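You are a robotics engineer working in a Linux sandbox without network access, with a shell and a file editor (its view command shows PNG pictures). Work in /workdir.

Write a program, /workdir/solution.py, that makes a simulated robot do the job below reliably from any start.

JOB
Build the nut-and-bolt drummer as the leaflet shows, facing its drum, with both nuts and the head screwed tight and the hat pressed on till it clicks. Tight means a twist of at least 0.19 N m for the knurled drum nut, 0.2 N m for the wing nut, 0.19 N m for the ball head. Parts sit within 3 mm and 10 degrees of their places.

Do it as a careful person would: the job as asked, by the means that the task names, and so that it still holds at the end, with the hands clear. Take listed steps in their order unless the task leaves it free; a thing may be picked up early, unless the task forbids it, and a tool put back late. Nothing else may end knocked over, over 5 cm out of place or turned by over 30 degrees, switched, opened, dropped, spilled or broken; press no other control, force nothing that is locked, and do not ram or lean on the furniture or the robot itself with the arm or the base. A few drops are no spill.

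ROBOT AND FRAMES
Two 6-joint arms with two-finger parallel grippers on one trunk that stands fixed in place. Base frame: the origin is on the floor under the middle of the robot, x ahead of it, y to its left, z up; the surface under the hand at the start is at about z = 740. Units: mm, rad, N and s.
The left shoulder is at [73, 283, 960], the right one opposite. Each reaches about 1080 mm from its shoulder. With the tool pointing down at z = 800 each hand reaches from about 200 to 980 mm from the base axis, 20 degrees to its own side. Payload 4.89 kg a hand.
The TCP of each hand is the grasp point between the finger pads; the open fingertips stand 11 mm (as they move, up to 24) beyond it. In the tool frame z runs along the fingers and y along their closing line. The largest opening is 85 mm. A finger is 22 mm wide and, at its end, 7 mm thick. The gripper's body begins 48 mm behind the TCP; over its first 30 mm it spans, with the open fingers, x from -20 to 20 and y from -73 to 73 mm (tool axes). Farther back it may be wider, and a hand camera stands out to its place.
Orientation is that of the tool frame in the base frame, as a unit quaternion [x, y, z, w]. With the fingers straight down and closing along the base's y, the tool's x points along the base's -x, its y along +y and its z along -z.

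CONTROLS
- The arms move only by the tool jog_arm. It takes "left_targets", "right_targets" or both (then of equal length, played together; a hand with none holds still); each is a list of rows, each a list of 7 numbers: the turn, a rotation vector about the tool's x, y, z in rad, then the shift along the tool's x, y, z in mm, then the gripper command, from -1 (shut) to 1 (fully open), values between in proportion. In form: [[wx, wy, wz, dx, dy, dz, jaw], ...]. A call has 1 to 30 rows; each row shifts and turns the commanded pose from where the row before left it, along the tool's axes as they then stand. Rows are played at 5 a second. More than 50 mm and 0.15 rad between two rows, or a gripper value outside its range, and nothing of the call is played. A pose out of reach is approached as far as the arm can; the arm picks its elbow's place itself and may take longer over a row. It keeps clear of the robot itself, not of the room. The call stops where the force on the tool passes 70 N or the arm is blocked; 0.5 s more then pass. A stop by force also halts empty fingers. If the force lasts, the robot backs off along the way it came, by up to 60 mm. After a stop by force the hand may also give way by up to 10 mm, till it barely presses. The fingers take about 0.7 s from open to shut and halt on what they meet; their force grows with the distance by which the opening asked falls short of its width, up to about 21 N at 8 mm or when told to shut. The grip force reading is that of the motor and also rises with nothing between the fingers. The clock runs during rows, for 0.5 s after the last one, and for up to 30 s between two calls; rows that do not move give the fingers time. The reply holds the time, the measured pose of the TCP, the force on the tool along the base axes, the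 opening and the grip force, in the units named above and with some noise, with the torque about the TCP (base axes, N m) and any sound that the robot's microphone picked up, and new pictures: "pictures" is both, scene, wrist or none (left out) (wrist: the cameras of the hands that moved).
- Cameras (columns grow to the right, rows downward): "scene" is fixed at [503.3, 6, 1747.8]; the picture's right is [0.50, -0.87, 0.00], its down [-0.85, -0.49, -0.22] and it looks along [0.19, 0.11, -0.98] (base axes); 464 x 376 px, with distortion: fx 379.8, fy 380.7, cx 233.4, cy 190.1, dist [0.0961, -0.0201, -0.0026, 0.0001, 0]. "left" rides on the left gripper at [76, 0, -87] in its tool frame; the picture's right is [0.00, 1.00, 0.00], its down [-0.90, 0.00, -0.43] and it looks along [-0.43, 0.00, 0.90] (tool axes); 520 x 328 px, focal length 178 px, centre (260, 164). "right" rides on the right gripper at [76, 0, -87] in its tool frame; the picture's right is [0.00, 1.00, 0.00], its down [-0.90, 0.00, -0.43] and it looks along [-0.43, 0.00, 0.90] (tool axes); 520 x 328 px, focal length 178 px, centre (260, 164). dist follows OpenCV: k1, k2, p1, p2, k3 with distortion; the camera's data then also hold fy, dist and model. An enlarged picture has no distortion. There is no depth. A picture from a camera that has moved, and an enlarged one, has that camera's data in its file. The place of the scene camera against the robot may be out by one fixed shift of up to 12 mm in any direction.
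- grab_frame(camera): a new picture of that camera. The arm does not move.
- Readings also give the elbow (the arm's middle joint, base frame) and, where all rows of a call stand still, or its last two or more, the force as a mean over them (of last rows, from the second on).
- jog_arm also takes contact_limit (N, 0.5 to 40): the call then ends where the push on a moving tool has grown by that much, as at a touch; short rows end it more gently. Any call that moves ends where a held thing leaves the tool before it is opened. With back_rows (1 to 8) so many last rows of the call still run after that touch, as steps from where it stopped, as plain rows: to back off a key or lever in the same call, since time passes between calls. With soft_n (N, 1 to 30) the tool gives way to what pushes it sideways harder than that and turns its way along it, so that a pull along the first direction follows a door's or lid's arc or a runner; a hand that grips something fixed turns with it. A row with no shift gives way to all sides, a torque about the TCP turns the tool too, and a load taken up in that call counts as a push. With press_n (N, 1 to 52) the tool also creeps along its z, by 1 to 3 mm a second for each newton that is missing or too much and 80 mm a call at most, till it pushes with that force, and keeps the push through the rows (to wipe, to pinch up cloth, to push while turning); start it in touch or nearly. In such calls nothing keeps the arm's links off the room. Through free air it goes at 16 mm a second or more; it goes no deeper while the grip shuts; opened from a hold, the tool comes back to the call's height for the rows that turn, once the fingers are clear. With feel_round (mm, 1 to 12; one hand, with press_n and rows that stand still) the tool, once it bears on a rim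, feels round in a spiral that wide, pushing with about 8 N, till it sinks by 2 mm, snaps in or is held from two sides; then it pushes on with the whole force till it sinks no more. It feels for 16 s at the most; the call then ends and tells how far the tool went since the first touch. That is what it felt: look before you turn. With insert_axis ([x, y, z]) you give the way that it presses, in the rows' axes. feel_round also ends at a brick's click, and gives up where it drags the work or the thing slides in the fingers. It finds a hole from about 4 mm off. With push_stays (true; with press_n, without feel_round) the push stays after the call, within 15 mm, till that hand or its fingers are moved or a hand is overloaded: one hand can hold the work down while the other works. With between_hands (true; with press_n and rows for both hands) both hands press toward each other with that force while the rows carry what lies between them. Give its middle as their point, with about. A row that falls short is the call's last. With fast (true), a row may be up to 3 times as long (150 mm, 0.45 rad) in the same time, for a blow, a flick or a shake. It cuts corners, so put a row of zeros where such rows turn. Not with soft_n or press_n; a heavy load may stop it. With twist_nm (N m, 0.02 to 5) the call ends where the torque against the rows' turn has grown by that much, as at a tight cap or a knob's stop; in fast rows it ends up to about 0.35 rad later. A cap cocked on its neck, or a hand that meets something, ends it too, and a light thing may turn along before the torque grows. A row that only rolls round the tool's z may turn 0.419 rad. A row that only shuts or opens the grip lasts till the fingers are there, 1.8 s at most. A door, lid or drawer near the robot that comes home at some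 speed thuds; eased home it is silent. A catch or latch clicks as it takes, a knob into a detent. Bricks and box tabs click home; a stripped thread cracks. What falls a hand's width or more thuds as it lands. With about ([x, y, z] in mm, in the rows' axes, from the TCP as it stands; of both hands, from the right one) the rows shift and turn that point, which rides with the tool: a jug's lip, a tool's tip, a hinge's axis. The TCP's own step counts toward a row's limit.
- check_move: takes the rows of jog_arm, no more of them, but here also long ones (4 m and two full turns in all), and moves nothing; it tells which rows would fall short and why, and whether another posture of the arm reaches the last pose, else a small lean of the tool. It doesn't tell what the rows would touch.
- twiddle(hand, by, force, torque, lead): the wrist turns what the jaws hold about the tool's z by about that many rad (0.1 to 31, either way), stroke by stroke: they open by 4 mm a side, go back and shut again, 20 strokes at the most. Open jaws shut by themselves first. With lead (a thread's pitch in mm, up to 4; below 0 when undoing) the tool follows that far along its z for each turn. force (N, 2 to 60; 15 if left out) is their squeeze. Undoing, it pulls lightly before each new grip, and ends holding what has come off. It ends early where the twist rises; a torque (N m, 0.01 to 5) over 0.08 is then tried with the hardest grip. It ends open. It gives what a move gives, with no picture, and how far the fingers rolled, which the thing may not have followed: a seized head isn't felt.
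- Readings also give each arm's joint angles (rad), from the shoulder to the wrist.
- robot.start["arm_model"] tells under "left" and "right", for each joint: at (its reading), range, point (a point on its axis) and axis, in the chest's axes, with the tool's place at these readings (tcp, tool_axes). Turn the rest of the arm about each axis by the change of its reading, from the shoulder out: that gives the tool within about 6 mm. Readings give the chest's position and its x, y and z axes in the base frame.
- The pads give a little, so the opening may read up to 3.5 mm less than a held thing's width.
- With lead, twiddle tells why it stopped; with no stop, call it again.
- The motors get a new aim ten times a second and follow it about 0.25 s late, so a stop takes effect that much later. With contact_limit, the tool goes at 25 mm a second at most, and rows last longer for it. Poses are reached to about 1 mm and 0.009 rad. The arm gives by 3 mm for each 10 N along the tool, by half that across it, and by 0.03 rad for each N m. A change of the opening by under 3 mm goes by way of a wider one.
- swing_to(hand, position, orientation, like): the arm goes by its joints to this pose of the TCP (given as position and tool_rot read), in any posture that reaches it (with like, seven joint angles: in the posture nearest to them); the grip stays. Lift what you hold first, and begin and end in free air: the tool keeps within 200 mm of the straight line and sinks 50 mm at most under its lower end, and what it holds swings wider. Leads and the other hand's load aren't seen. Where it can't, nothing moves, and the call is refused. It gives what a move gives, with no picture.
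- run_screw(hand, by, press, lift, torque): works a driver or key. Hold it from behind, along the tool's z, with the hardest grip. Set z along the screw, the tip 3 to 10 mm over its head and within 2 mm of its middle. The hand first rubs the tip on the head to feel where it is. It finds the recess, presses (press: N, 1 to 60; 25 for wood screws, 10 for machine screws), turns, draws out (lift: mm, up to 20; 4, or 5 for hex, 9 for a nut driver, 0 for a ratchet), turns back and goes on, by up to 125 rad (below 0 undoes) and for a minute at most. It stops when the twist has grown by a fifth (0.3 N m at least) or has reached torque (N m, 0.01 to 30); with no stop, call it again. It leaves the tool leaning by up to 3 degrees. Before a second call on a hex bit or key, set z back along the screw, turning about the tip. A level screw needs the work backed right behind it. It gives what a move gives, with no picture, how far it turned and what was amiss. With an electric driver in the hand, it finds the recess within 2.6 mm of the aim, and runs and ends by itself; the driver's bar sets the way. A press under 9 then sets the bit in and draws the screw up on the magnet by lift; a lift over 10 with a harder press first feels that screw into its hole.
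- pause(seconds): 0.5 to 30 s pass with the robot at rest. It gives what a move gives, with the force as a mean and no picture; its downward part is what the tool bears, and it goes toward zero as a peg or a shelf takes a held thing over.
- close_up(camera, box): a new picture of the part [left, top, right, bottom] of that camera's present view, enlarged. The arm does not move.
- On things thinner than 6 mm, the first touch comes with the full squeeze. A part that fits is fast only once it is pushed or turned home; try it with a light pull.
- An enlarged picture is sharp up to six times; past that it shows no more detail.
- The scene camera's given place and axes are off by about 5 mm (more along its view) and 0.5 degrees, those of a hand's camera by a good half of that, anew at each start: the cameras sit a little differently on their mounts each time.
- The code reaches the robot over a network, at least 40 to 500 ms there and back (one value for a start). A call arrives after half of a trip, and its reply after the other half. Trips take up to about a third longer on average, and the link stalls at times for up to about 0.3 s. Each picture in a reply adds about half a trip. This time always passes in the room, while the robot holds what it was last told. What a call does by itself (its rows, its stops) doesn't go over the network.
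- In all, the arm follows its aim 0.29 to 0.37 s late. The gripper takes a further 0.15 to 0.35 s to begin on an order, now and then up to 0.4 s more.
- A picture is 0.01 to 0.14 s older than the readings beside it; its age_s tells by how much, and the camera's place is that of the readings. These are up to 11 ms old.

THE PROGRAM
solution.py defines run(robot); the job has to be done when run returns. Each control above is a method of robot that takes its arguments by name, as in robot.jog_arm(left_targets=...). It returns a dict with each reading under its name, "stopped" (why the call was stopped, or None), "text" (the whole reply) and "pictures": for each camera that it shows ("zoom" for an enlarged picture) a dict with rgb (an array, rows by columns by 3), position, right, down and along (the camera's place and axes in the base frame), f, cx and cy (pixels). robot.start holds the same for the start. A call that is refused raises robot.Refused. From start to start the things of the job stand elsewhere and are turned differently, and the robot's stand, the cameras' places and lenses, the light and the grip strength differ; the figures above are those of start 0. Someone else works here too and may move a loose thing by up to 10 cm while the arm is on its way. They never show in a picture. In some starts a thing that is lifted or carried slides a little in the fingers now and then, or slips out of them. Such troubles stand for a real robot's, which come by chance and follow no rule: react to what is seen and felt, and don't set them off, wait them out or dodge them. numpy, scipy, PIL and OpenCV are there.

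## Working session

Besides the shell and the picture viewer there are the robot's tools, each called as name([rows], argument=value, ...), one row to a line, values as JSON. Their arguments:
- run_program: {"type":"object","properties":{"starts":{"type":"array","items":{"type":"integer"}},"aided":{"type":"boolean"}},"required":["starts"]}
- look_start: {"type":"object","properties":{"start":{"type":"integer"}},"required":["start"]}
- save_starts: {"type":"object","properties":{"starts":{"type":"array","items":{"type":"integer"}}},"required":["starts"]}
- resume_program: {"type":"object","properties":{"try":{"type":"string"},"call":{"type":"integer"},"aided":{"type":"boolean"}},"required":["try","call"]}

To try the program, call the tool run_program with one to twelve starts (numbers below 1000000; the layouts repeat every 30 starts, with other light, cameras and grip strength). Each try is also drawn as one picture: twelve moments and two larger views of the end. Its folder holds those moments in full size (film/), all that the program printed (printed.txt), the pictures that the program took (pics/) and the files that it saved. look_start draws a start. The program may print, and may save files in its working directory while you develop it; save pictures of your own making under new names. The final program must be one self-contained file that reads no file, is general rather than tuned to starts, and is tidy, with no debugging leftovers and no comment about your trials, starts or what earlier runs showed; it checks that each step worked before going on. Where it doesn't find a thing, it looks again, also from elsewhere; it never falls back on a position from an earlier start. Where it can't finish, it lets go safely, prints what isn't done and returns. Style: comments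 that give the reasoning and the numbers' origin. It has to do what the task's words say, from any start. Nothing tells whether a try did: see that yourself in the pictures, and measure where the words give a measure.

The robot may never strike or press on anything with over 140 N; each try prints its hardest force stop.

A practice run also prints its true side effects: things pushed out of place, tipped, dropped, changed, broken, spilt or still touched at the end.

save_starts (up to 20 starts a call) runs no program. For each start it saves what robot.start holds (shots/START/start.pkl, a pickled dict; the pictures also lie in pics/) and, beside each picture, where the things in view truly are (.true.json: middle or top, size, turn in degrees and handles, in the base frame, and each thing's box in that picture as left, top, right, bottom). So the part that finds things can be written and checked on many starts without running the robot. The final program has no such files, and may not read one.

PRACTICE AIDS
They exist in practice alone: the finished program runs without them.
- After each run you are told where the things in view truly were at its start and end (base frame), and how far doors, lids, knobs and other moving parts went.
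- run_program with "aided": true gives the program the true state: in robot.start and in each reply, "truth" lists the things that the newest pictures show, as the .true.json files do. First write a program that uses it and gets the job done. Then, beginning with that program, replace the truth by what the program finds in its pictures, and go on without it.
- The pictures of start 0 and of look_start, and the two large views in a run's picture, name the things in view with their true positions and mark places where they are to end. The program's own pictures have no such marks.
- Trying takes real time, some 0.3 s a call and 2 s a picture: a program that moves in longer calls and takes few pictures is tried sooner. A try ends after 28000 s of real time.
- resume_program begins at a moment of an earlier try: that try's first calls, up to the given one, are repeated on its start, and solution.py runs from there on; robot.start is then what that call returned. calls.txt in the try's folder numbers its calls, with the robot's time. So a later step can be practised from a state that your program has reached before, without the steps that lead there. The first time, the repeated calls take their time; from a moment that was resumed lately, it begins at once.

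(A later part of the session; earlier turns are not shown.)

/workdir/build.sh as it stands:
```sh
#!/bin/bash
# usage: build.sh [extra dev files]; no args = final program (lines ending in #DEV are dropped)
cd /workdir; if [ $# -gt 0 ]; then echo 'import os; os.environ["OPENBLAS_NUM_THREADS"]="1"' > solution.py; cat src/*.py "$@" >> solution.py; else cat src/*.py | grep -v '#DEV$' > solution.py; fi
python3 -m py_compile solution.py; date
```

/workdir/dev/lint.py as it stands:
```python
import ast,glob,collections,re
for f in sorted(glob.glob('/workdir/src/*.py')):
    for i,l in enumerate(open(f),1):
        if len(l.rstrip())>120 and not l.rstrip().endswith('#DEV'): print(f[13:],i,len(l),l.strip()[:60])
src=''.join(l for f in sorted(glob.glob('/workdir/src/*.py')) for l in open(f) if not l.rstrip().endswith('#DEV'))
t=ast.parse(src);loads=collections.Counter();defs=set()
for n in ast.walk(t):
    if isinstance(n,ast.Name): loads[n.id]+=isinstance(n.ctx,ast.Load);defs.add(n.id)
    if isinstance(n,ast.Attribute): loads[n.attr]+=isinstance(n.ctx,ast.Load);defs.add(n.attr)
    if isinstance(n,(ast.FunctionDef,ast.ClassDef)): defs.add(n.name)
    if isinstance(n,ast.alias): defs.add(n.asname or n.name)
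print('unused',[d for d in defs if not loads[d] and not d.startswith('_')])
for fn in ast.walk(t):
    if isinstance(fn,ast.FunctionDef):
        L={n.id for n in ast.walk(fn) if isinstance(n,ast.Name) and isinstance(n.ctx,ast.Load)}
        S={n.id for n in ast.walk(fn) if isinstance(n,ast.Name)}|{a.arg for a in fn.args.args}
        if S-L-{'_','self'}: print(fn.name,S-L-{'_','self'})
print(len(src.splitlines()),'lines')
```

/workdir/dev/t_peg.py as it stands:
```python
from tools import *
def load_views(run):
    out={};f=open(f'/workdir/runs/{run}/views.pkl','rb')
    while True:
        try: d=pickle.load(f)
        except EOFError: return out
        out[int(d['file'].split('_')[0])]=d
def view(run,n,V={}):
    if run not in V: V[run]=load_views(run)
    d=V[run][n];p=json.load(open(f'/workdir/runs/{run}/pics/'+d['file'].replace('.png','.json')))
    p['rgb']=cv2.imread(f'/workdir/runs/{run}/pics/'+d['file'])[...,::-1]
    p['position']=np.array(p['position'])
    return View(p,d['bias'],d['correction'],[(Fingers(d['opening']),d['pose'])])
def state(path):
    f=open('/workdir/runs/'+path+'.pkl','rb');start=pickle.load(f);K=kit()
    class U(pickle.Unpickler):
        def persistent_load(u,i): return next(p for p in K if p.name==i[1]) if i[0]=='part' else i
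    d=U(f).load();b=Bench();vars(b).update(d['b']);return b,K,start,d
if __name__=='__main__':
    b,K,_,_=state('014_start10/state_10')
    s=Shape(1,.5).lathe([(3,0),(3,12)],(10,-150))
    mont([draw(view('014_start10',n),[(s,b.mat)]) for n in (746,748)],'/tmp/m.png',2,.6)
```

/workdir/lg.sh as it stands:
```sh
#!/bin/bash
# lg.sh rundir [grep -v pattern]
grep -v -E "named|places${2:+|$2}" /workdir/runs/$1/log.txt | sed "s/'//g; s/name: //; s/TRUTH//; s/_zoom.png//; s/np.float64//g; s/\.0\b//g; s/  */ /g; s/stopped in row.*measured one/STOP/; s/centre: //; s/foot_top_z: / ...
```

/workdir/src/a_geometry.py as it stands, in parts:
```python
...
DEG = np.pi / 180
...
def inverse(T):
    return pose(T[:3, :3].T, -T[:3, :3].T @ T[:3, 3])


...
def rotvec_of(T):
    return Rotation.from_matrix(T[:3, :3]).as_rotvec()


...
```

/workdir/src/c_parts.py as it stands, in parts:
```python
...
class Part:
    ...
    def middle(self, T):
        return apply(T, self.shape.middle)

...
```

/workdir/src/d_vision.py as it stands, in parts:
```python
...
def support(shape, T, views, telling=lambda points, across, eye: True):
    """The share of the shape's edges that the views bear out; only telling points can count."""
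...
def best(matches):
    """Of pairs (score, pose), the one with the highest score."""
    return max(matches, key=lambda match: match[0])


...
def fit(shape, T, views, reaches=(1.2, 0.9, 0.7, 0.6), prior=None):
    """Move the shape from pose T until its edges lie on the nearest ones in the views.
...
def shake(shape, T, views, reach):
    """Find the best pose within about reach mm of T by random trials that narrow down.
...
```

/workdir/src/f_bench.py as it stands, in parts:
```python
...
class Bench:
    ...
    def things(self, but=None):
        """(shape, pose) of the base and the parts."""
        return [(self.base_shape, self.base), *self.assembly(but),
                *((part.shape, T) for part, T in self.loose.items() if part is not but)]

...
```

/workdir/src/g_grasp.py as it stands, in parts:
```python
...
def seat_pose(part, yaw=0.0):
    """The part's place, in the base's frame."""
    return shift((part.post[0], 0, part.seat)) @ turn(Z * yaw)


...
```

run_program(starts=[62,63,64,66,69,74])

```text
start 62: the program ran to its end; ended at 1354 s after 1004 calls; force stops 0; side effects: none; picture: runs/032_start62/film.png
truly, at the start (base frame, mm): copper drum middle [788.0, -205.0, 769.0], turned 98.0 degrees; drum skin middle [620.0, -305.0, 764.0], turned -90.0 degrees; cymbal tube middle [700.0, -220.0, 786.0], turned -90.0 degrees; cymbal middle [705.0, -305.0, 765.0], turned -90.0 degrees; long stool nut middle [526.0, -103.0, 754.0], turned 72.0 degrees; leg piece middle [535.0, -19.0, 750.0], turned -19.0 degrees; body spring middle [777.0, 93.0, 770.0], turned -12.0 degrees; arm piece middle [778.0, 196.0, 757.0], turned 160.0 degrees; knurled drum nut middle [530.0, -255.0, 747.0], turned -121.0 degrees; wing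 nut middle [719.0, -137.0, 760.0], turned -104.0 degrees; ball head middle [642.0, 115.0, 767.0], turned -132.0 degrees; hat middle [555.0, 74.0, 753.0], turned 52.0 degrees; drummer base middle [645.0, -70.0, 804.0], turned -90.0 degrees; green work mat middle [690.0, -70.0, 767.0], turned -90.0 degrees; folded blue t-shirt middle [670.0, -528.0, 771.0], turned -89.0 degrees; red t-shirt middle [687.0, 397.0, 779.0], its own corners (two of the hem, then the upper outer ends) [[713.0, 336.0, 745.0], [666.0, 387.0, 745.0], [699.0, 504.0, 745.0], [727.0, 421.0, 745.0]], the middle of its top edge [706.0, 413.0, 823.0], 17% lying open
truly, at the end (base frame, mm): copper drum middle [647.0, -81.0, 777.0], turned 144.0 degrees; drum skin middle [646.0, -80.0, 796.0], turned -76.0 degrees; cymbal tube middle [646.0, -128.0, 794.0], turned -178.0 degrees; cymbal middle [646.0, -128.0, 828.0], turned -90.0 degrees; long stool nut middle [646.0, -13.0, 773.0], turned 90.0 degrees; leg piece middle [646.0, -28.0, 780.0], turned -90.0 degrees; body spring middle [646.0, -13.0, 818.0], turned -20.0 degrees; arm piece middle [646.0, -35.0, 827.0], turned -90.0 degrees; knurled drum nut middle [646.0, -80.0, 805.0], turned -46.0 degrees; wing nut middle [646.0, -128.0, 840.0], turned -118.0 degrees; ball head middle [646.0, -13.0, 865.0], turned -149.0 degrees; hat middle [646.0, -13.0, 882.0], turned 30.0 degrees; folded blue t-shirt middle [670.0, -528.0, 771.0], turned -89.0 degrees; red t-shirt middle [687.0, 397.0, 779.0], its own corners (two of the hem, then the upper outer ends) [[713.0, 336.0, 745.0], [666.0, 387.0, 745.0], [699.0, 504.0, 745.0], [727.0, 421.0, 745.0]], the middle of its top edge [706.0, 413.0, 823.0], 17% lying open; white basket middle [675.0, 415.0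, 770.0], turned -90.0 degrees; folded blue t-shirt middle [679.0, -523.0, 750.0], turned -91.0 degrees
copper drum: in place (+0.1 mm from its seat, 0 degrees askew)
drum skin: it is caught on something; looking again
drum skin: in place (-0.1 mm from its seat, 0 degrees askew)
knurled drum nut: in place (-0.1 mm from its seat, tight at 0.29 N m)
cymbal tube: in place (-0.2 mm from its seat, 0 degrees askew)
cymbal: in place (+0.1 mm from its seat, 1 degrees askew)
wing nut: in place (-0.2 mm from its seat, tight at 0.30 N m)
long stool nut: in place (-0.1 mm from its seat, 0 degrees askew)
leg piece: in place (-0.1 mm from its seat, 3 degrees askew)
body spring: in place (+0.2 mm from its seat, 1 degrees askew)
arm piece: in place (-0.5 mm from its seat, 4 degrees askew)
ball head: in place (-0.8 mm from its seat, tight at 0.29 N m)
hat: in place (+0.5 mm from its seat, 0 degrees askew, clicked)
BUILT

start 63: the program ran to its end; ended at 1969 s after 1289 calls; force stops 0; side effects: none; picture: runs/032_start63/film.png
truly, at the start (base frame, mm): copper drum middle [754.0, 53.0, 769.0], turned 60.0 degrees; drum skin middle [620.0, -305.0, 764.0], turned -90.0 degrees; cymbal tube middle [700.0, -220.0, 786.0], turned -90.0 degrees; cymbal middle [705.0, -305.0, 765.0], turned -90.0 degrees; long stool nut middle [573.0, -17.0, 765.0], turned -116.0 degrees; leg piece middle [623.0, 116.0, 759.0], turned 165.0 degrees; body spring middle [824.0, -25.0, 759.0], turned 10.0 degrees; arm piece middle [750.0, 185.0, 757.0], turned -45.0 degrees; knurled drum nut middle [795.0, 113.0, 758.0], turned -178.0 degrees; wing nut middle [767.0, -30.0, 760.0], turned 24.0 degrees; ball head middle [634.0, 218.0, 767.0], turned -56.0 degrees; hat middle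 [818.0, -260.0, 756.0], turned -100.0 degrees; red t-shirt middle [687.0, 397.0, 779.0], its own corners (two of the hem, then the upper outer ends) [[713.0, 336.0, 745.0], [666.0, 387.0, 745.0], [699.0, 504.0, 745.0], [727.0, 421.0, 745.0]], the middle of its top edge [706.0, 413.0, 823.0], 17% lying open; folded blue t-shirt middle [670.0, -528.0, 771.0], turned -89.0 degrees; drummer base middle [645.0, -70.0, 804.0], turned -90.0 degrees; white basket middle [675.0, 415.0, 770.0], turned -90.0 degrees
truly, at the end (base frame, mm): copper drum middle [646.0, -78.0, 777.0], turned 145.0 degrees; drum skin middle [646.0, -78.0, 796.0], turned -45.0 degrees; cymbal tube middle [645.0, -126.0, 794.0], turned -16.0 degrees; cymbal middle [645.0, -127.0, 828.0], turned -91.0 degrees; long stool nut middle [648.0, -11.0, 773.0], turned -92.0 degrees; leg piece middle [647.0, -26.0, 780.0], turned -92.0 degrees; body spring middle [648.0, -11.0, 818.0], turned 22.0 degrees; arm piece middle [647.0, -34.0, 827.0], turned -92.0 degrees; knurled drum nut middle [646.0, -78.0, 805.0], turned 151.0 degrees; wing nut middle [645.0, -126.0, 840.0], turned 56.0 degrees; ball head middle [648.0, -11.0, 865.0], turned 32.0 degrees; hat middle [648.0, -11.0, 882.0], turned -91.0 degrees; folded blue t-shirt middle [670.0, -528.0, 771.0], turned -89.0 degrees; red t-shirt middle [687.0, 397.0, 779.0], its own corners (two of the hem, then the upper outer ends) [[713.0, 336.0, 745.0], [666.0, 387.0, 745.0], [699.0, 504.0, 745.0], [727.0, 421.0, 745.0]], the middle of its top edge [706.0, 413.0, 823.0], 17% lying open; white basket middle [675.0, 415.0, 770.0], turned -90.0 degrees; folded blue t-shirt middle [679.0, -523.0, 750.0], turned -91.0 degrees
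copper drum: the left hand was stopped in row 15 (left hand): the held thing left the tool; looking again
copper drum: it isn't on its post; looking again
copper drum: in place (-0.2 mm from its seat, 0 degrees askew)
drum skin: in place (-0.2 mm from its seat, 0 degrees askew)
knurled drum nut: the left hand was stopped in row 9 (left hand): the held thing left the tool; looking again
knurled drum nut: it no longer lies where it was measured; looking again
knurled drum nut: in place (-0.1 mm from its seat, tight at 0.29 N m)
cymbal tube: in place (-0.3 mm from its seat, 0 degrees askew)
cymbal: in place (+0.1 mm from its seat, 1 degrees askew)
wing nut: in place (-0.5 mm from its seat, tight at 0.30 N m)
long stool nut: in place (+0.3 mm from its seat, 0 degrees askew)
leg piece: in place (-0.2 mm from its seat, 3 degrees askew)
body spring: in place (+0.4 mm from its seat, 0 degrees askew)
arm piece: the fingers met something on their way in; looking again
arm piece: the right hand was stopped in row 12 (right hand): the held thing left the tool; looking again
arm piece: in place (+0.1 mm from its seat, 5 degrees askew)
ball head: in place (-0.2 mm from its seat, tight at 0.29 N m)
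hat: in place (+0.4 mm from its seat, 0 degrees askew, clicked)
BUILT

start 64: the program ran to its end; ended at 1978 s after 1118 calls; force stops 0; side effects: none; picture: runs/032_start64/film.png
truly, at the start (base frame, mm): copper drum middle [629.0, 51.0, 758.0], turned -151.0 degrees; drum skin middle [720.0, -105.0, 764.0], turned -90.0 degrees; cymbal tube middle [800.0, -20.0, 786.0], turned -90.0 degrees; cymbal middle [805.0, -105.0, 765.0], turned -90.0 degrees; long stool nut middle [629.0, 370.0, 754.0], turned -178.0 degrees; leg piece middle [885.0, 309.0, 759.0], turned -7.0 degrees; body spring middle [821.0, 221.0, 770.0], turned 125.0 degrees; arm piece middle [606.0, 151.0, 746.0], turned -136.0 degrees; knurled drum nut middle [812.0, 82.0, 758.0], turned -143.0 degrees; wing nut middle [925.0, -102.0, 749.0], turned 95.0 degrees; ball head middle [883.0, 387.0, 767.0], turned 57.0 degrees; hat middle [760.0, 244.0, 758.0], turned 12.0 degrees; folded blue t-shirt middle [770.0, -328.0, 771.0], turned -89.0 degrees; drummer base middle [745.0, 130.0, 804.0], turned -90.0 degrees; folded blue t-shirt middle [778.0, -323.0, 750.0], turned -91.0 degrees; green work mat middle [790.0, 130.0, 767.0], turned -90.0 degrees
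truly, at the end (base frame, mm): copper drum middle [746.0, 117.0, 777.0], turned 162.0 degrees; drum skin middle [746.0, 117.0, 796.0], turned -136.0 degrees; cymbal tube middle [746.0, 70.0, 794.0], turned -31.0 degrees; cymbal middle [746.0, 70.0, 828.0], turned -91.0 degrees; long stool nut middle [748.0, 184.0, 773.0], turned 89.0 degrees; leg piece middle [747.0, 169.0, 780.0], turned -91.0 degrees; body spring middle [748.0, 184.0, 818.0], turned 113.0 degrees; arm piece middle [747.0, 162.0, 827.0], turned -91.0 degrees; knurled drum nut middle [746.0, 117.0, 805.0], turned -108.0 degrees; wing nut middle [745.0, 69.0, 840.0], turned 67.0 degrees; ball head middle [748.0, 184.0, 865.0], turned -71.0 degrees; hat middle [748.0, 184.0, 882.0], turned -31.0 degrees
copper drum: in place (+0.4 mm from its seat, 0 degrees askew)
drum skin: in place (+0.4 mm from its seat, 0 degrees askew)
knurled drum nut: in place (+0.3 mm from its seat, tight at 0.29 N m)
cymbal tube: in place (+0.2 mm from its seat, 0 degrees askew)
cymbal: in place (+0.4 mm from its seat, 0 degrees askew)
wing nut: it no longer lies where it was measured; looking again
wing nut: in place (-0.5 mm from its seat, tight at 0.30 N m)
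long stool nut: in place (+0.7 mm from its seat, 0 degrees askew)
leg piece: in place (+0.8 mm from its seat, 3 degrees askew)
body spring: in place (+0.2 mm from its seat, 1 degrees askew)
arm piece: in place (+0.0 mm from its seat, 4 degrees askew)
ball head: the left hand was stopped in row 8 (left hand): the held thing left the tool; looking again
ball head: in place (+0.2 mm from its seat, tight at 0.29 N m)
hat: in place (+0.9 mm from its seat, 0 degrees askew, clicked)
BUILT

start 66: the program ran to its end; ended at 1604 s after 993 calls; force stops 0; side effects: none; picture: runs/032_start66/film.png
truly, at the start (base frame, mm): copper drum middle [807.0, 4.0, 769.0], turned 136.0 degrees; drum skin middle [670.0, -205.0, 764.0], turned -90.0 degrees; cymbal tube middle [750.0, -120.0, 786.0], turned -90.0 degrees; cymbal middle [755.0, -205.0, 765.0], turned -90.0 degrees; long stool nut middle [841.0, 292.0, 765.0], turned 19.0 degrees; leg piece middle [595.0, 10.0, 753.0], turned 162.0 degrees; body spring middle [739.0, 268.0, 770.0], turned 124.0 degrees; arm piece middle [571.0, 171.0, 746.0], turned 176.0 degrees; knurled drum nut middle [659.0, 172.0, 758.0], turned 169.0 degrees; wing nut middle [831.0, 182.0, 760.0], turned -20.0 degrees; ball head middle [889.0, -60.0, 752.0], turned 111.0 degrees; hat middle [860.0, -147.0, 758.0], turned 70.0 degrees; red t-shirt middle [737.0, 497.0, 779.0], its own corners (two of the hem, then the upper outer ends) [[763.0, 436.0, 745.0], [716.0, 487.0, 745.0], [749.0, 604.0, 745.0], [778.0, 521.0, 745.0]], the middle of its top edge [756.0, 512.0, 823.0], 17% lying open; drummer base middle [695.0, 30.0, 804.0], turned -90.0 degrees; green work mat middle [740.0, 30.0, 767.0], turned -90.0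 degrees; white basket middle [725.0, 515.0, 770.0], turned -90.0 degrees
truly, at the end (base frame, mm): copper drum middle [697.0, 17.0, 777.0], turned 90.0 degrees; drum skin middle [698.0, 17.0, 796.0], turned -136.0 degrees; cymbal tube middle [697.0, -30.0, 794.0], turned -31.0 degrees; cymbal middle [698.0, -30.0, 828.0], turned -91.0 degrees; long stool nut middle [699.0, 85.0, 773.0], turned 28.0 degrees; leg piece middle [698.0, 70.0, 780.0], turned -91.0 degrees; body spring middle [699.0, 85.0, 818.0], turned 111.0 degrees; arm piece middle [698.0, 62.0, 827.0], turned -91.0 degrees; knurled drum nut middle [698.0, 18.0, 805.0], turned -161.0 degrees; wing nut middle [697.0, -30.0, 840.0], turned 10.0 degrees; ball head middle [698.0, 85.0, 865.0], turned 87.0 degrees; hat middle [698.0, 85.0, 882.0], turned 89.0 degrees; red t-shirt middle [737.0, 497.0, 779.0], its own corners (two of the hem, then the upper outer ends) [[763.0, 436.0, 745.0], [716.0, 487.0, 745.0], [749.0, 604.0, 745.0], [778.0, 521.0, 745.0]], the middle of its top edge [756.0, 512.0, 823.0], 17% lying open; folded blue t-shirt middle [720.0, -428.0, 771.0], turned -89.0 degrees; white basket middle [725.0, 515.0, 770.0], turned -90.0 degrees; folded blue t-shirt middle [728.0, -423.0, 750.0], turned -91.0 degrees
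copper drum: in place (+0.2 mm from its seat, 0 degrees askew)
drum skin: in place (+0.4 mm from its seat, 0 degrees askew)
knurled drum nut: in place (+0.2 mm from its seat, tight at 0.29 N m)
cymbal tube: in place (-0.1 mm from its seat, 0 degrees askew)
cymbal: in place (+0.3 mm from its seat, 0 degrees askew)
wing nut: in place (-0.1 mm from its seat, tight at 0.30 N m)
long stool nut: in place (+0.1 mm from its seat, 1 degrees askew)
leg piece: in place (-0.0 mm from its seat, 3 degrees askew)
body spring: in place (+0.9 mm from its seat, 0 degrees askew)
arm piece: in place (+0.2 mm from its seat, 5 degrees askew)
ball head: in place (+0.2 mm from its seat, tight at 0.29 N m)
hat: in place (+0.6 mm from its seat, 0 degrees askew, clicked)
BUILT

start 69: the program ran to its end; ended at 1921 s after 1013 calls; force stops 0; side effects: none; picture: runs/032_start69/film.png
truly, at the start (base frame, mm): copper drum middle [550.0, -25.0, 764.0], turned 5.0 degrees; drum skin middle [620.0, -255.0, 764.0], turned -90.0 degrees; cymbal tube middle [700.0, -170.0, 786.0], turned -90.0 degrees; cymbal middle [705.0, -255.0, 765.0], turned -90.0 degrees; long stool nut middle [761.0, -35.0, 765.0], turned -66.0 degrees; leg piece middle [752.0, -93.0, 759.0], turned -98.0 degrees; body spring middle [533.0, 233.0, 759.0], turned -5.0 degrees; arm piece middle [796.0, 224.0, 754.0], turned -13.0 degrees; knurled drum nut middle [682.0, -313.0, 758.0], turned 174.0 degrees; wing nut middle [760.0, -274.0, 760.0], turned -38.0 degrees; ball head middle [538.0, 62.0, 756.0], turned -64.0 degrees; hat middle [583.0, -178.0, 758.0], turned -155.0 degrees; drummer base middle [645.0, -20.0, 804.0], turned -90.0 degrees; green work mat middle [690.0, -20.0, 767.0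], turned -90.0 degrees; folded blue t-shirt middle [670.0, -478.0, 771.0], turned -89.0 degrees; folded blue t-shirt middle [678.0, -473.0, 750.0], turned -91.0 degrees
truly, at the end (base frame, mm): copper drum middle [645.0, -31.0, 777.0], turned -68.0 degrees; drum skin middle [645.0, -31.0, 796.0], turned -45.0 degrees; cymbal tube middle [646.0, -79.0, 794.0], turned -150.0 degrees; cymbal middle [646.0, -79.0, 828.0], turned -90.0 degrees; long stool nut middle [644.0, 36.0, 773.0], turned -88.0 degrees; leg piece middle [644.0, 21.0, 780.0], turned -89.0 degrees; body spring middle [644.0, 36.0, 818.0], turned -21.0 degrees; arm piece middle [643.0, 13.0, 827.0], turned -90.0 degrees; knurled drum nut middle [645.0, -31.0, 805.0], turned -79.0 degrees; wing nut middle [645.0, -79.0, 840.0], turned 58.0 degrees; ball head middle [644.0, 36.0, 865.0], turned -41.0 degrees; hat middle [644.0, 36.0, 882.0], turned -149.0 degrees; folded blue t-shirt middle [670.0, -478.0, 771.0], turned -89.0 degrees; red t-shirt middle [687.0, 447.0, 779.0], its own corners (two of the hem, then the upper outer ends) [[713.0, 386.0, 745.0], [666.0, 437.0, 745.0], [699.0, 554.0, 745.0], [728.0, 471.0, 745.0]], the middle of its top edge [706.0, 462.0, 823.0], 17% lying open; white basket middle [675.0, 465.0, 770.0], turned -90.0 degrees; folded blue t-shirt middle [678.0, -473.0, 750.0], turned -91.0 degrees
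copper drum: in place (+0.4 mm from its seat, 0 degrees askew)
drum skin: in place (-0.1 mm from its seat, 0 degrees askew)
knurled drum nut: in place (-0.2 mm from its seat, tight at 0.29 N m)
cymbal tube: in place (-0.4 mm from its seat, 0 degrees askew)
cymbal: in place (+0.2 mm from its seat, 0 degrees askew)
wing nut: in place (-0.2 mm from its seat, tight at 0.30 N m)
long stool nut: in place (-0.1 mm from its seat, 0 degrees askew)
leg piece: in place (+0.4 mm from its seat, 3 degrees askew)
body spring: in place (+0.6 mm from its seat, 1 degrees askew)
arm piece: in place (+0.3 mm from its seat, 6 degrees askew)
ball head: in place (-0.6 mm from its seat, tight at 0.29 N m)
hat: in place (+0.4 mm from its seat, 0 degrees askew, clicked)
BUILT

start 74: the program ran to its end; ended at 1424 s after 1052 calls; force stops 0; side effects: none; picture: runs/032_start74/film.png
truly, at the start (base frame, mm): copper drum middle [489.0, -142.0, 758.0], turned 59.0 degrees; drum skin middle [570.0, -255.0, 764.0], turned -90.0 degrees; cymbal tube middle [650.0, -170.0, 786.0], turned -90.0 degrees; cymbal middle [655.0, -255.0, 765.0], turned -90.0 degrees; long stool nut middle [492.0, 154.0, 754.0], turned -95.0 degrees; leg piece middle [524.0, 264.0, 753.0], turned -161.0 degrees; body spring middle [495.0, 58.0, 749.0], turned 76.0 degrees; arm piece middle [651.0, 126.0, 757.0], turned -167.0 degrees; knurled drum nut middle [475.0, 35.0, 747.0], turned 59.0 degrees; wing nut middle [658.0, -118.0, 760.0], turned 69.0 degrees; ball head middle [756.0, -6.0, 767.0], turned 90.0 degrees; hat middle [728.0, -270.0, 758.0], turned -15.0 degrees; folded blue t-shirt middle [620.0, -478.0, 771.0], turned -89.0 degrees; folded blue t-shirt middle [628.0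, -473.0, 750.0], turned -91.0 degrees; drummer base middle [595.0, -20.0, 804.0], turned -90.0 degrees; green work mat middle [640.0, -20.0, 767.0], turned -90.0 degrees
truly, at the end (base frame, mm): copper drum middle [596.0, -32.0, 777.0], turned 14.0 degrees; drum skin middle [596.0, -32.0, 796.0], turned -135.0 degrees; cymbal tube middle [596.0, -80.0, 794.0], turned -150.0 degrees; cymbal middle [596.0, -80.0, 828.0], turned -90.0 degrees; long stool nut middle [595.0, 35.0, 773.0], turned -152.0 degrees; leg piece middle [596.0, 20.0, 780.0], turned -90.0 degrees; body spring middle [596.0, 35.0, 818.0], turned 127.0 degrees; arm piece middle [596.0, 13.0, 827.0], turned -90.0 degrees; knurled drum nut middle [596.0, -32.0, 805.0], turned 34.0 degrees; wing nut middle [595.0, -80.0, 840.0], turned 8.0 degrees; ball head middle [596.0, 35.0, 865.0], turned 110.0 degrees; hat middle [596.0, 35.0, 882.0], turned -30.0 degrees; folded blue t-shirt middle [620.0, -478.0, 771.0], turned -89.0 degrees; red t-shirt middle [637.0, 447.0, 779.0], its own corners (two of the hem, then the upper outer ends) [[663.0, 386.0, 745.0], [616.0, 437.0, 745.0], [649.0, 554.0, 745.0], [678.0, 471.0, 745.0]], the middle of its top edge [656.0, 462.0, 823.0], 17% lying open; white basket middle [625.0, 465.0, 770.0], turned -90.0 degrees; folded blue t-shirt middle [628.0, -473.0, 750.0], turned -91.0 degrees
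copper drum: in place (-0.6 mm from its seat, 0 degrees askew)
drum skin: in place (-0.4 mm from its seat, 0 degrees askew)
knurled drum nut: in place (-0.8 mm from its seat, tight at 0.29 N m)
cymbal tube: in place (-0.5 mm from its seat, 0 degrees askew)
cymbal: in place (-0.3 mm from its seat, 0 degrees askew)
wing nut: in place (-0.8 mm from its seat, tight at 0.30 N m)
long stool nut: the fingers are 14 mm apart, not 24; looking again
long stool nut: in place (-0.7 mm from its seat, 0 degrees askew)
leg piece: in place (-0.3 mm from its seat, 3 degrees askew)
body spring: in place (-1.4 mm from its seat, 1 degrees askew)
arm piece: in place (-0.2 mm from its seat, 7 degrees askew)
ball head: in place (-0.7 mm from its seat, tight at 0.29 N m)
hat: it no longer lies where it was measured; looking again
hat: in place (+0.6 mm from its seat, 0 degrees askew, clicked)
BUILT
```

```bash
cd /workdir; cp -r src bak/src032
f(){ echo "== $1"; ./lg.sh 032_start$1 | awk "/SAVED $2 /{f=1} /SAVED $3 /{f=0} f" | grep -E "plan|MISHAP|inspect|last look" | cut -c1-130; }; f 62 1 2; f 64 5 6; f 74 6 7; f 63 9 10; cd dev; cat > t_end.py <<'EOF'
from t_peg import *
for run in sys.argv[1:]:
    b,K,start,d=state(run+'/state_end');ns=sorted(load_views(run))[-6:];o=run
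    for p in (K[7],K[9]):
        views=[view(run,n) for n in ns]
        for v in views: v.blockers+=b.things(but=p)
        T0=b.base@b.built[p]
        s,T=best((support(p.shape,T,views),T) for T in (fit(p.shape,shake(p.shape,U,views,2),views) for U in (T0,b.base@seat_pose(p))))
        U=inverse(b.base@seat_pose(p))@T;o+=' | %s %.2f %s %s'%(p.name,s,rotvec_of(U)/DEG,p.middle(U)-p.shape.middle)
    print(o)
EOF
python t_end.py 032_start74 032_start69 031_start68 032_start66
```

```text
== 62
 503 inspect drum skin 0.69 [ 620.01 -304.25 764.18] [-0.1 -0.13 -0.18] 0
 503 plan right 0.94 44 54 final True lean 0 0 tip [ 0. 0. -3.] goal [644.75 -81.7 799.86]
 510 last look 270 0.83 [ 0.22 -0.21 0.08]
 526 MISHAP drum skin it is caught on something
 538 inspect drum skin 0.67 [ 620.5 -304.85 764.17] [ 0.49 -0.6 -0. ] 0
 538 plan right 0.96 44 54 final True lean 0 0 tip [ 0. 0. -3.] goal [644.75 -81.7 799.86]
 544 last look 288 0.83 [ 0.02 -0.18 -0.07]
== 64
 1182 inspect wing nut 0.56 [ 925.54 -102.15 748.42] [-0.06 0.02 -0.3 ] 1
 1183 plan right 5.46 32.27035632182705 42.27035632182705 final False lean 15 14 tip [ 0.41 -7.71 6.52] goal [710.51 -30.85 751.32
 1191 last look 491 0.01 [ 0.02 -0.02 0.02]
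 1195 MISHAP wing nut it no longer lies where it was measured
 1211 inspect wing nut 0.01 [ 922.6 -102.42 748.78] [-2.95 -0.27 0.36] 4
 1307 inspect wing nut 0.53 [1004.58 -79.85 749.01] [-0.64 0.23 0.21] 1
 1308 plan right 5.43 32.251147060117944 42.251147060117944 final False lean 30 29 tip [-0.15 3.12 8.39] goal [710.91 -31.15 751.3
 1315 last look 542 0.55 [-0.09 0.26 -0.04]
 1347 inspect wing nut 0.6 [710.97 -31.03 759.92] [ 0.18 -0.67 -0.35] 0
 1347 plan right 0.77 13 23 final True lean 0 0 tip [0. 0. 1.9] goal [744.54 69.96 831.08]
 1353 last look 562 0.54 [-0.34 -0.09 -0.04]
== 74
 1719 inspect long stool nut 0.55 [491.91 153.84 753.55] [-0.17 0.06 0.09] 0
 1719 plan left 0.66 23.8 33.8 final True lean 0 0 tip [ 0. 0. 18.7] goal [595.59 34.71 771.18]
 1725 last look 714 0.57 [-0.03 0.21 0.15]
 1737 MISHAP long stool nut the fingers are 14 mm apart, not 24
 1750 inspect long stool nut 0.52 [491.75 152.31 753.77] [-0.15 -1.53 0.22] 0
 1751 plan left 0.71 23.8 33.8 final True lean 0 0 tip [ 0. 0. 18.7] goal [595.59 34.71 771.18]
 1757 last look 730 0.66 [-0.31 -0.06 0.06]
== 63
 2391 inspect arm piece 0.41 [751.5 184.3 757.62] [-0.33 0.16 -0.13] 26
 2392 plan right 2.53 21.4 26.4 final True lean 15 15 tip [-5.69 3.29 9.46] goal [646.62 -12.19 836.93]
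 2399 last look 1036 0.44 [-0.06 -0.15 0.35]
 2407 MISHAP arm piece the fingers met something on their way in
 2423 inspect arm piece 0.43 [751.67 184.22 757.32] [ 0.17 -0.08 -0.3 ] 26
 2424 plan right 4.13 21.4 26.4 final True lean 15 15 tip [-5.36 3.09 10.9 ] goal [646.62 -12.19 836.93]
 2433 last look 1050 0.43 [-0.05 -0.11 0.28]
 2450 MISHAP arm piece the right hand was stopped in row 12 (right hand): the held thing left the tool
 2560 inspect arm piece 0.38 [722.03 -39.15 759.5 ] [ 0.21 0.32 -0.42] 138
 2562 plan left 8.68 52.55146834530751 58.55146834530751 final False lean 45 46 tip [16.26 0.13 -2.88] goal [618.75 83.79 812.12]
 2569 last look 1119 0.36 [0.12 0.2 0.27]
 2620 inspect arm piece 0.45 [638.38 95.83 755.83] [ 27.83 16.11 -31.54] 22
 2620 plan right 2.28 21.4 31.4 final True lean 26 14 tip [ 0. -1.16 6.45] goal [646.62 -12.19 836.93]
 2627 last look 1142 0.54 [ 0.01 -0.17 -0.12]
032_start74 | leg piece 0.49 [-0.1   0.65 -0.05] [-0.41  0.1  -0.57] | arm piece 0.46 [-4.43  0.39  1.02] [-0.49 -0.45 -0.95]
032_start69 | leg piece 0.44 [-0.09 -0.14  0.12] [-0.03  0.06 -0.38] | arm piece 0.43 [-3.95  0.65  0.69] [-0.28 -0.78 -1.09]
031_start68 | leg piece 0.51 [-1.06  0.6  -0.03] [-0.25 -0.11  0.4 ] | arm piece 0.47 [-4.47  0.38  2.32] [-0.25 -0.35 -0.7 ]
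032_start66 | leg piece 0.41 [-1.04  0.56 -0.2 ] [-0.39 -0.51  0.41] | arm piece 0.43 [-4.47  0.46  0.74] [-0.28 -0.79 -0.66]
```

```bash
cd /workdir; ./build.sh; python dev/lint.py; grep -n -i -E "DEV|log\(|show\(|tru\(|pickle|open\(|trial|earlier|run [0-9]|start [0-9]" solution.py | grep -v "np.log"; md5sum solution.py; cp solution.py bak/final_032.py
```

```text
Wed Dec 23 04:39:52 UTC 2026
unused ['run']
2343 lines
759:    """Find the best pose within about reach mm of T by random trials that narrow down.
778:    # Trials are drawn so that the edges move about equally far whichever way the pose does.
785:        trials = np.vstack([leaders, random.choice(leaders, 300) + size * random.normal(size=(300, 6)) @ spread])
786:        cells = ((trials / step).astype(np.float32) @ rates.T.astype(np.float32) + 25.5).clip(0, 50)
787:        leaders = trials[np.argsort(-smooth.take(starts + cells.astype(np.int32)).sum(1))[:8]]
0d0c831436ce4a86b5994b1144214fc2  solution.py
```

run_program(starts=[20,21,22,23,24])

```text
start 20: the program ran to its end; ended at 1450 s after 1051 calls; force stops 0; side effects: none; picture: runs/033_start20/film.png
truly, at the start (base frame, mm): copper drum middle [655.0, -268.0, 765.0], turned -175.0 degrees; drum skin middle [720.0, -255.0, 764.0], turned -90.0 degrees; cymbal tube middle [800.0, -170.0, 786.0], turned -90.0 degrees; cymbal middle [805.0, -255.0, 765.0], turned -90.0 degrees; long stool nut middle [813.0, -27.0, 765.0], turned -131.0 degrees; leg piece middle [662.0, 25.0, 752.0], turned -82.0 degrees; body spring middle [782.0, 248.0, 770.0], turned -38.0 degrees; arm piece middle [890.0, 195.0, 757.0], turned 113.0 degrees; knurled drum nut middle [922.0, -213.0, 749.0], turned -11.0 degrees; wing nut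 middle [829.0, 70.0, 760.0], turned 51.0 degrees; ball head middle [634.0, -39.0, 756.0], turned -133.0 degrees; hat middle [661.0, 133.0, 755.0], turned -53.0 degrees; red t-shirt middle [787.0, 447.0, 779.0], its own corners (two of the hem, then the upper outer ends) [[813.0, 386.0, 745.0], [766.0, 437.0, 745.0], [799.0, 554.0, 745.0], [828.0, 471.0, 745.0]], the middle of its top edge [806.0, 462.0, 823.0], 17% lying open; folded blue t-shirt middle [770.0, -478.0, 771.0], turned -89.0 degrees; white basket middle [775.0, 465.0, 770.0], turned -90.0 degrees; folded blue t-shirt middle [778.0, -473.0, 750.0], turned -91.0 degrees
truly, at the end (base frame, mm): copper drum middle [745.0, -31.0, 777.0], turned 110.0 degrees; drum skin middle [746.0, -31.0, 796.0], turned -45.0 degrees; cymbal tube middle [745.0, -78.0, 794.0], turned -30.0 degrees; cymbal middle [746.0, -78.0, 828.0], turned -90.0 degrees; long stool nut middle [746.0, 37.0, 773.0], turned -150.0 degrees; leg piece middle [745.0, 22.0, 780.0], turned -90.0 degrees; body spring middle [746.0, 37.0, 818.0], turned -33.0 degrees; arm piece middle [745.0, 14.0, 827.0], turned -90.0 degrees; knurled drum nut middle [746.0, -30.0, 805.0], turned 68.0 degrees; wing nut middle [746.0, -78.0, 840.0], turned 16.0 degrees; ball head middle [746.0, 37.0, 865.0], turned -110.0 degrees; hat middle [746.0, 37.0, 882.0], turned -30.0 degrees; folded blue t-shirt middle [770.0, -478.0, 771.0], turned -89.0 degrees; red t-shirt middle [787.0, 447.0, 779.0], its own corners (two of the hem, then the upper outer ends) [[813.0, 386.0, 745.0], [766.0, 437.0, 745.0], [799.0, 554.0, 745.0], [828.0, 471.0, 745.0]], the middle of its top edge [806.0, 462.0, 823.0], 17% lying open; white basket middle [775.0, 465.0, 770.0],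 turned -90.0 degrees
copper drum: in place (+0.3 mm from its seat, 0 degrees askew)
drum skin: in place (+0.1 mm from its seat, 0 degrees askew)
knurled drum nut: in place (-0.0 mm from its seat, tight at 0.29 N m)
cymbal tube: in place (+0.1 mm from its seat, 0 degrees askew)
cymbal: in place (+0.4 mm from its seat, 0 degrees askew)
wing nut: in place (-0.0 mm from its seat, tight at 0.30 N m)
long stool nut: in place (+0.5 mm from its seat, 0 degrees askew)
leg piece: in place (+0.4 mm from its seat, 3 degrees askew)
body spring: in place (+1.4 mm from its seat, 1 degrees askew)
arm piece: in place (+0.2 mm from its seat, 5 degrees askew)
ball head: in place (-0.1 mm from its seat, tight at 0.29 N m)
hat: in place (+0.6 mm from its seat, 0 degrees askew, clicked)
The drummer is built.

start 21: the program ran to its end; ended at 981 s after 636 calls; force stops 1, the hardest at 378 N; side effects: pressed on window bench with the arm or base; picture: runs/033_start21/film.png
truly, at the start (base frame, mm): copper drum middle [766.0, 139.0, 769.0], turned -51.0 degrees; drum skin middle [620.0, -105.0, 764.0], turned -90.0 degrees; cymbal tube middle [700.0, -20.0, 786.0], turned -90.0 degrees; cymbal middle [705.0, -105.0, 765.0], turned -90.0 degrees; long stool nut middle [837.0, 20.0, 752.0], turned 95.0 degrees; leg piece middle [535.0, 397.0, 748.0], turned 4.0 degrees; body spring middle [837.0, 338.0, 749.0], turned 88.0 degrees; arm piece middle [742.0, 335.0, 757.0], turned -56.0 degrees; knurled drum nut middle [541.0, 80.0, 747.0], turned 34.0 degrees; wing nut middle [776.0, -165.0, 760.0], turned -8.0 degrees; ball head middle [510.0, 236.0, 752.0], turned 119.0 degrees; hat middle [667.0, 292.0, 758.0], turned 104.0 degrees; drummer base middle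 [645.0, 130.0, 804.0], turned -90.0 degrees; folded blue t-shirt middle [670.0, -328.0, 771.0], turned -89.0 degrees; green work mat middle [690.0, 130.0, 767.0], turned -90.0 degrees; folded blue t-shirt middle [678.0, -323.0, 750.0], turned -91.0 degrees
truly, at the end (base frame, mm): copper drum middle [707.0, 110.0, 777.0], turned -9.0 degrees; drum skin middle [707.0, 109.0, 796.0], turned -139.0 degrees; cymbal tube middle [703.0, 61.0, 794.0], turned -139.0 degrees; cymbal middle [703.0, 61.0, 828.0], turned -94.0 degrees; long stool nut middle [711.0, 176.0, 773.0], turned -167.0 degrees; leg piece middle [535.0, 397.0, 748.0], turned 4.0 degrees; body spring middle [894.0, 320.0, 753.0], turned 94.0 degrees; arm piece middle [815.0, 324.0, 757.0], turned -57.0 degrees; knurled drum nut middle [707.0, 109.0, 805.0], turned 34.0 degrees; wing nut middle [704.0, 61.0, 840.0], turned 69.0 degrees; ball head middle [565.0, 320.0, 752.0], turned -55.0 degrees; hat middle [742.0, 281.0, 758.0], turned 101.0 degrees; drummer base middle [708.0, 121.0, 804.0], turned -94.0 degrees; green work mat middle [749.0, 123.0, 767.0], turned -91.0 degrees; drummer leaflet middle [1022.0, 146.0, 883.0], turned -90.0 degrees; red t-shirt middle [687.0, 597.0, 779.0], its own corners (two of the hem, then the upper outer ends) [[713.0, 536.0, 745.0], [666.0, 587.0, 745.0], [699.0, 704.0, 745.0], [728.0, 621.0, 745.0]], the middle of its top edge [706.0, 612.0, 823.0], 17% lying open
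copper drum: in place (+0.5 mm from its seat, 0 degrees askew)
drum skin: in place (+0.3 mm from its seat, 0 degrees askew)
knurled drum nut: in place (+0.4 mm from its seat, tight at 0.27 N m)
cymbal tube: in place (+0.4 mm from its seat, 0 degrees askew)
cymbal: in place (+1.1 mm from its seat, 0 degrees askew)
wing nut: in place (-0.2 mm from its seat, tight at 0.30 N m)
long stool nut: the right hand was stopped in row 1 (right hand): the force on the tool passed its limit at 378 N (the readings are from after the stop); looking again
long stool nut: the right hand has no clear way; looking again
long stool nut: the right hand has no clear way; looking again
long stool nut: the right hand has no clear way; looking again
long stool nut: the right hand has no clear way; looking again
long stool nut: the right hand has no clear way; looking again
long stool nut: the right hand has no clear way; looking again
long stool nut: the right hand has no clear way; looking again
long stool nut: the right hand has no clear way; looking again
long stool nut: the right hand has no clear way; looking again
long stool nut: the right hand has no clear way; looking again
long stool nut: the right hand has no clear way; looking again
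Stopped: the long stool nut could not be put in place. Not done: long stool nut, leg piece, body spring, arm piece, ball head, hat.
The hand could not be taken away: the right hand has no clear way.

start 22: the program ran to its end; ended at 1855 s after 980 calls; force stops 0; side effects: none; picture: runs/033_start22/film.png
truly, at the start (base frame, mm): copper drum middle [576.0, 106.0, 758.0], turned -128.0 degrees; drum skin middle [670.0, -155.0, 764.0], turned -90.0 degrees; cymbal tube middle [750.0, -70.0, 786.0], turned -90.0 degrees; cymbal middle [755.0, -155.0, 765.0], turned -90.0 degrees; long stool nut middle [589.0, -16.0, 754.0], turned -113.0 degrees; leg piece middle [621.0, 300.0, 757.0], turned 150.0 degrees; body spring middle [836.0, -94.0, 770.0], turned 8.0 degrees; arm piece middle [847.0, 306.0, 756.0], turned 172.0 degrees; knurled drum nut middle [742.0, 301.0, 758.0], turned -44.0 degrees; wing nut middle [679.0, -200.0, 760.0], turned -6.0 degrees; ball head middle [695.0, 363.0, 767.0], turned -38.0 degrees; hat middle [797.0, 157.0, 758.0], turned 119.0 degrees; folded blue t-shirt middle [720.0, -378.0, 771.0], turned -89.0 degrees; folded blue t-shirt middle [728.0, -373.0, 750.0], turned -91.0 degrees; drummer base middle [695.0, 80.0, 804.0], turned -90.0 degrees; green work mat middle [740.0, 80.0, 767.0], turned -90.0 degrees
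truly, at the end (base frame, mm): copper drum middle [694.0, 65.0, 777.0], turned -82.0 degrees; drum skin middle [694.0, 66.0, 796.0], turned -40.0 degrees; cymbal tube middle [694.0, 18.0, 794.0], turned -136.0 degrees; cymbal middle [694.0, 17.0, 828.0], turned -90.0 degrees; long stool nut middle [694.0, 133.0, 773.0], turned -90.0 degrees; leg piece middle [694.0, 118.0, 780.0], turned -91.0 degrees; body spring middle [694.0, 133.0, 818.0], turned 4.0 degrees; arm piece middle [694.0, 111.0, 827.0], turned -91.0 degrees; knurled drum nut middle [694.0, 66.0, 805.0], turned -31.0 degrees; wing nut middle [694.0, 18.0, 840.0], turned 18.0 degrees; ball head middle [694.0, 133.0, 865.0], turned -51.0 degrees; hat middle [694.0, 133.0, 882.0], turned -90.0 degrees; red t-shirt middle [737.0, 547.0, 779.0], its own corners (two of the hem, then the upper outer ends) [[763.0, 486.0, 745.0], [716.0, 537.0, 745.0], [749.0, 654.0, 745.0], [778.0, 571.0, 745.0]], the middle of its top edge [756.0, 562.0, 823.0], 17% lying open; folded blue t-shirt middle [720.0, -378.0, 771.0], turned -89.0 degrees; white basket middle [725.0, 565.0, 770.0], turned -90.0 degrees; folded blue t-shirt middle [728.0, -373.0, 750.0], turned -91.0 degrees
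copper drum: in place (-0.3 mm from its seat, 0 degrees askew)
drum skin: in place (-0.3 mm from its seat, 0 degrees askew)
knurled drum nut: in place (-0.6 mm from its seat, tight at 0.29 N m)
cymbal tube: in place (-0.9 mm from its seat, 0 degrees askew)
cymbal: in place (+0.0 mm from its seat, 0 degrees askew)
wing nut: in place (-0.8 mm from its seat, tight at 0.30 N m)
long stool nut: in place (-0.5 mm from its seat, 0 degrees askew)
leg piece: in place (-0.6 mm from its seat, 1 degrees askew)
body spring: in place (-0.2 mm from its seat, 1 degrees askew)
arm piece: in place (-0.8 mm from its seat, 1 degrees askew)
ball head: in place (-1.0 mm from its seat, tight at 0.29 N m)
hat: in place (+0.0 mm from its seat, 0 degrees askew, clicked)
The drummer is built.

start 23: the program ran to its end; ended at 1629 s after 1030 calls; force stops 0; side effects: none; picture: runs/033_start23/film.png
truly, at the start (base frame, mm): copper drum middle [603.0, 108.0, 764.0], turned -164.0 degrees; drum skin middle [670.0, -155.0, 764.0], turned -90.0 degrees; cymbal tube middle [750.0, -70.0, 786.0], turned -90.0 degrees; cymbal middle [755.0, -155.0, 765.0], turned -90.0 degrees; long stool nut middle [584.0, 367.0, 752.0], turned -8.0 degrees; leg piece middle [808.0, 113.0, 759.0], turned 98.0 degrees; body spring middle [698.0, -31.0, 770.0], turned 24.0 degrees; arm piece middle [645.0, 288.0, 757.0], turned -53.0 degrees; knurled drum nut middle [629.0, 211.0, 758.0], turned 83.0 degrees; wing nut middle [629.0, -7.0, 760.0], turned 117.0 degrees; ball head middle [571.0, 22.0, 756.0], turned 163.0 degrees; hat middle [685.0, -95.0, 758.0], turned -90.0 degrees; drummer base middle [695.0, 80.0, 804.0], turned -90.0 degrees; green work mat middle [740.0,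 80.0, 767.0], turned -90.0 degrees; folded blue t-shirt middle [720.0, -378.0, 771.0], turned -89.0 degrees; folded blue t-shirt middle [728.0, -373.0, 750.0], turned -91.0 degrees
truly, at the end (base frame, mm): copper drum middle [696.0, 65.0, 777.0], turned 110.0 degrees; drum skin middle [697.0, 66.0, 796.0], turned -46.0 degrees; cymbal tube middle [695.0, 18.0, 794.0], turned -32.0 degrees; cymbal middle [695.0, 17.0, 828.0], turned -91.0 degrees; long stool nut middle [698.0, 133.0, 773.0], turned -30.0 degrees; leg piece middle [697.0, 118.0, 780.0], turned -91.0 degrees; body spring middle [697.0, 133.0, 818.0], turned 64.0 degrees; arm piece middle [697.0, 110.0, 827.0], turned -91.0 degrees; knurled drum nut middle [696.0, 66.0, 805.0], turned 112.0 degrees; wing nut middle [695.0, 18.0, 840.0], turned -115.0 degrees; ball head middle [697.0, 133.0, 865.0], turned -135.0 degrees; hat middle [697.0, 133.0, 882.0], turned -91.0 degrees; red t-shirt middle [737.0, 547.0, 779.0], its own corners (two of the hem, then the upper outer ends) [[763.0, 486.0, 745.0], [716.0, 537.0, 745.0], [749.0, 654.0, 745.0], [778.0, 571.0, 745.0]], the middle of its top edge [756.0, 562.0, 823.0], 17% lying open; folded blue t-shirt middle [720.0, -378.0, 771.0], turned -89.0 degrees; white basket middle [725.0, 565.0, 770.0], turned -90.0 degrees; folded blue t-shirt middle [728.0, -373.0, 750.0], turned -91.0 degrees
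copper drum: it no longer lies where it was measured; looking again
copper drum: in place (+0.1 mm from its seat, 0 degrees askew)
drum skin: in place (+0.2 mm from its seat, 0 degrees askew)
knurled drum nut: in place (-0.1 mm from its seat, tight at 0.29 N m)
cymbal tube: in place (-0.0 mm from its seat, 0 degrees askew)
cymbal: in place (+0.6 mm from its seat, 2 degrees askew)
wing nut: in place (-0.4 mm from its seat, tight at 0.30 N m)
long stool nut: in place (+0.1 mm from its seat, 0 degrees askew)
leg piece: in place (+0.2 mm from its seat, 2 degrees askew)
body spring: it no longer lies where it was measured; looking again
body spring: in place (+0.1 mm from its seat, 0 degrees askew)
arm piece: the right hand has no clear way; looking again
arm piece: in place (+0.4 mm from its seat, 6 degrees askew)
ball head: in place (-0.3 mm from its seat, tight at 0.29 N m)
hat: in place (+0.5 mm from its seat, 0 degrees askew, clicked)
The drummer is built.

start 24: the program ran to its end; ended at 2248 s after 1201 calls; force stops 0; side effects: none; picture: runs/033_start24/film.png
truly, at the start (base frame, mm): copper drum middle [836.0, -40.0, 769.0], turned -123.0 degrees; drum skin middle [720.0, -205.0, 764.0], turned -90.0 degrees; cymbal tube middle [800.0, -120.0, 786.0], turned -90.0 degrees; cymbal middle [805.0, -205.0, 765.0], turned -90.0 degrees; long stool nut middle [877.0, 354.0, 752.0], turned -180.0 degrees; leg piece middle [910.0, 242.0, 754.0], turned -138.0 degrees; body spring middle [622.0, 5.0, 759.0], turned -38.0 degrees; arm piece middle [778.0, 173.0, 760.0], turned 128.0 degrees; knurled drum nut middle [637.0, -132.0, 747.0], turned 7.0 degrees; wing nut middle [891.0, 0.0, 760.0], turned -78.0 degrees; ball head middle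 [753.0, 329.0, 767.0], turned 16.0 degrees; hat middle [623.0, -77.0, 747.0], turned 25.0 degrees; folded blue t-shirt middle [770.0, -428.0, 771.0], turned -89.0 degrees; drummer base middle [745.0, 30.0, 804.0], turned -90.0 degrees; folded blue t-shirt middle [778.0, -423.0, 750.0], turned -91.0 degrees; green work mat middle [790.0, 30.0, 767.0], turned -90.0 degrees
truly, at the end (base frame, mm): copper drum middle [748.0, 18.0, 777.0], turned -169.0 degrees; drum skin middle [747.0, 18.0, 796.0], turned -136.0 degrees; cymbal tube middle [747.0, -29.0, 794.0], turned -16.0 degrees; cymbal middle [747.0, -29.0, 828.0], turned -90.0 degrees; long stool nut middle [748.0, 84.0, 773.0], turned -151.0 degrees; leg piece middle [748.0, 70.0, 780.0], turned -91.0 degrees; body spring middle [747.0, 86.0, 818.0], turned -2.0 degrees; arm piece middle [748.0, 63.0, 827.0], turned -91.0 degrees; knurled drum nut middle [747.0, 18.0, 805.0], turned 75.0 degrees; wing nut middle [747.0, -30.0, 840.0], turned 24.0 degrees; ball head middle [748.0, 85.0, 865.0], turned -29.0 degrees; hat middle [748.0, 85.0, 882.0], turned 89.0 degrees; red t-shirt middle [787.0, 497.0, 779.0], its own corners (two of the hem, then the upper outer ends) [[813.0, 437.0, 745.0], [766.0, 487.0, 745.0], [799.0, 604.0, 745.0], [827.0, 521.0, 745.0]], the middle of its top edge [806.0, 513.0, 823.0], 17% lying open; folded blue t-shirt middle [770.0, -428.0, 771.0], turned -89.0 degrees; white basket middle [775.0, 515.0, 770.0], turned -90.0 degrees
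copper drum: in place (+0.2 mm from its seat, 0 degrees askew)
drum skin: in place (+0.1 mm from its seat, 0 degrees askew)
knurled drum nut: in place (-0.2 mm from its seat, tight at 0.29 N m)
cymbal tube: in place (-0.0 mm from its seat, 0 degrees askew)
cymbal: in place (+0.4 mm from its seat, 0 degrees askew)
wing nut: in place (-0.9 mm from its seat, tight at 0.30 N m)
long stool nut: in place (-0.1 mm from its seat, 0 degrees askew)
leg piece: in place (+0.2 mm from its seat, 3 degrees askew)
body spring: it sits +2.6 mm from its seat, 1 degrees askew; looking again
body spring: it is caught on something; looking again
body spring: in place (+0.1 mm from its seat, 1 degrees askew)
arm piece: in place (+0.2 mm from its seat, 7 degrees askew)
ball head: in place (-0.5 mm from its seat, tight at 0.29 N m)
hat: the left hand was stopped in row 11 (left hand): the held thing left the tool; looking again
hat: it isn't on its post; looking again
hat: the left hand has no clear way; looking again
hat: in place (+0.3 mm from its seat, 0 degrees askew, clicked)
The drummer is built.
```

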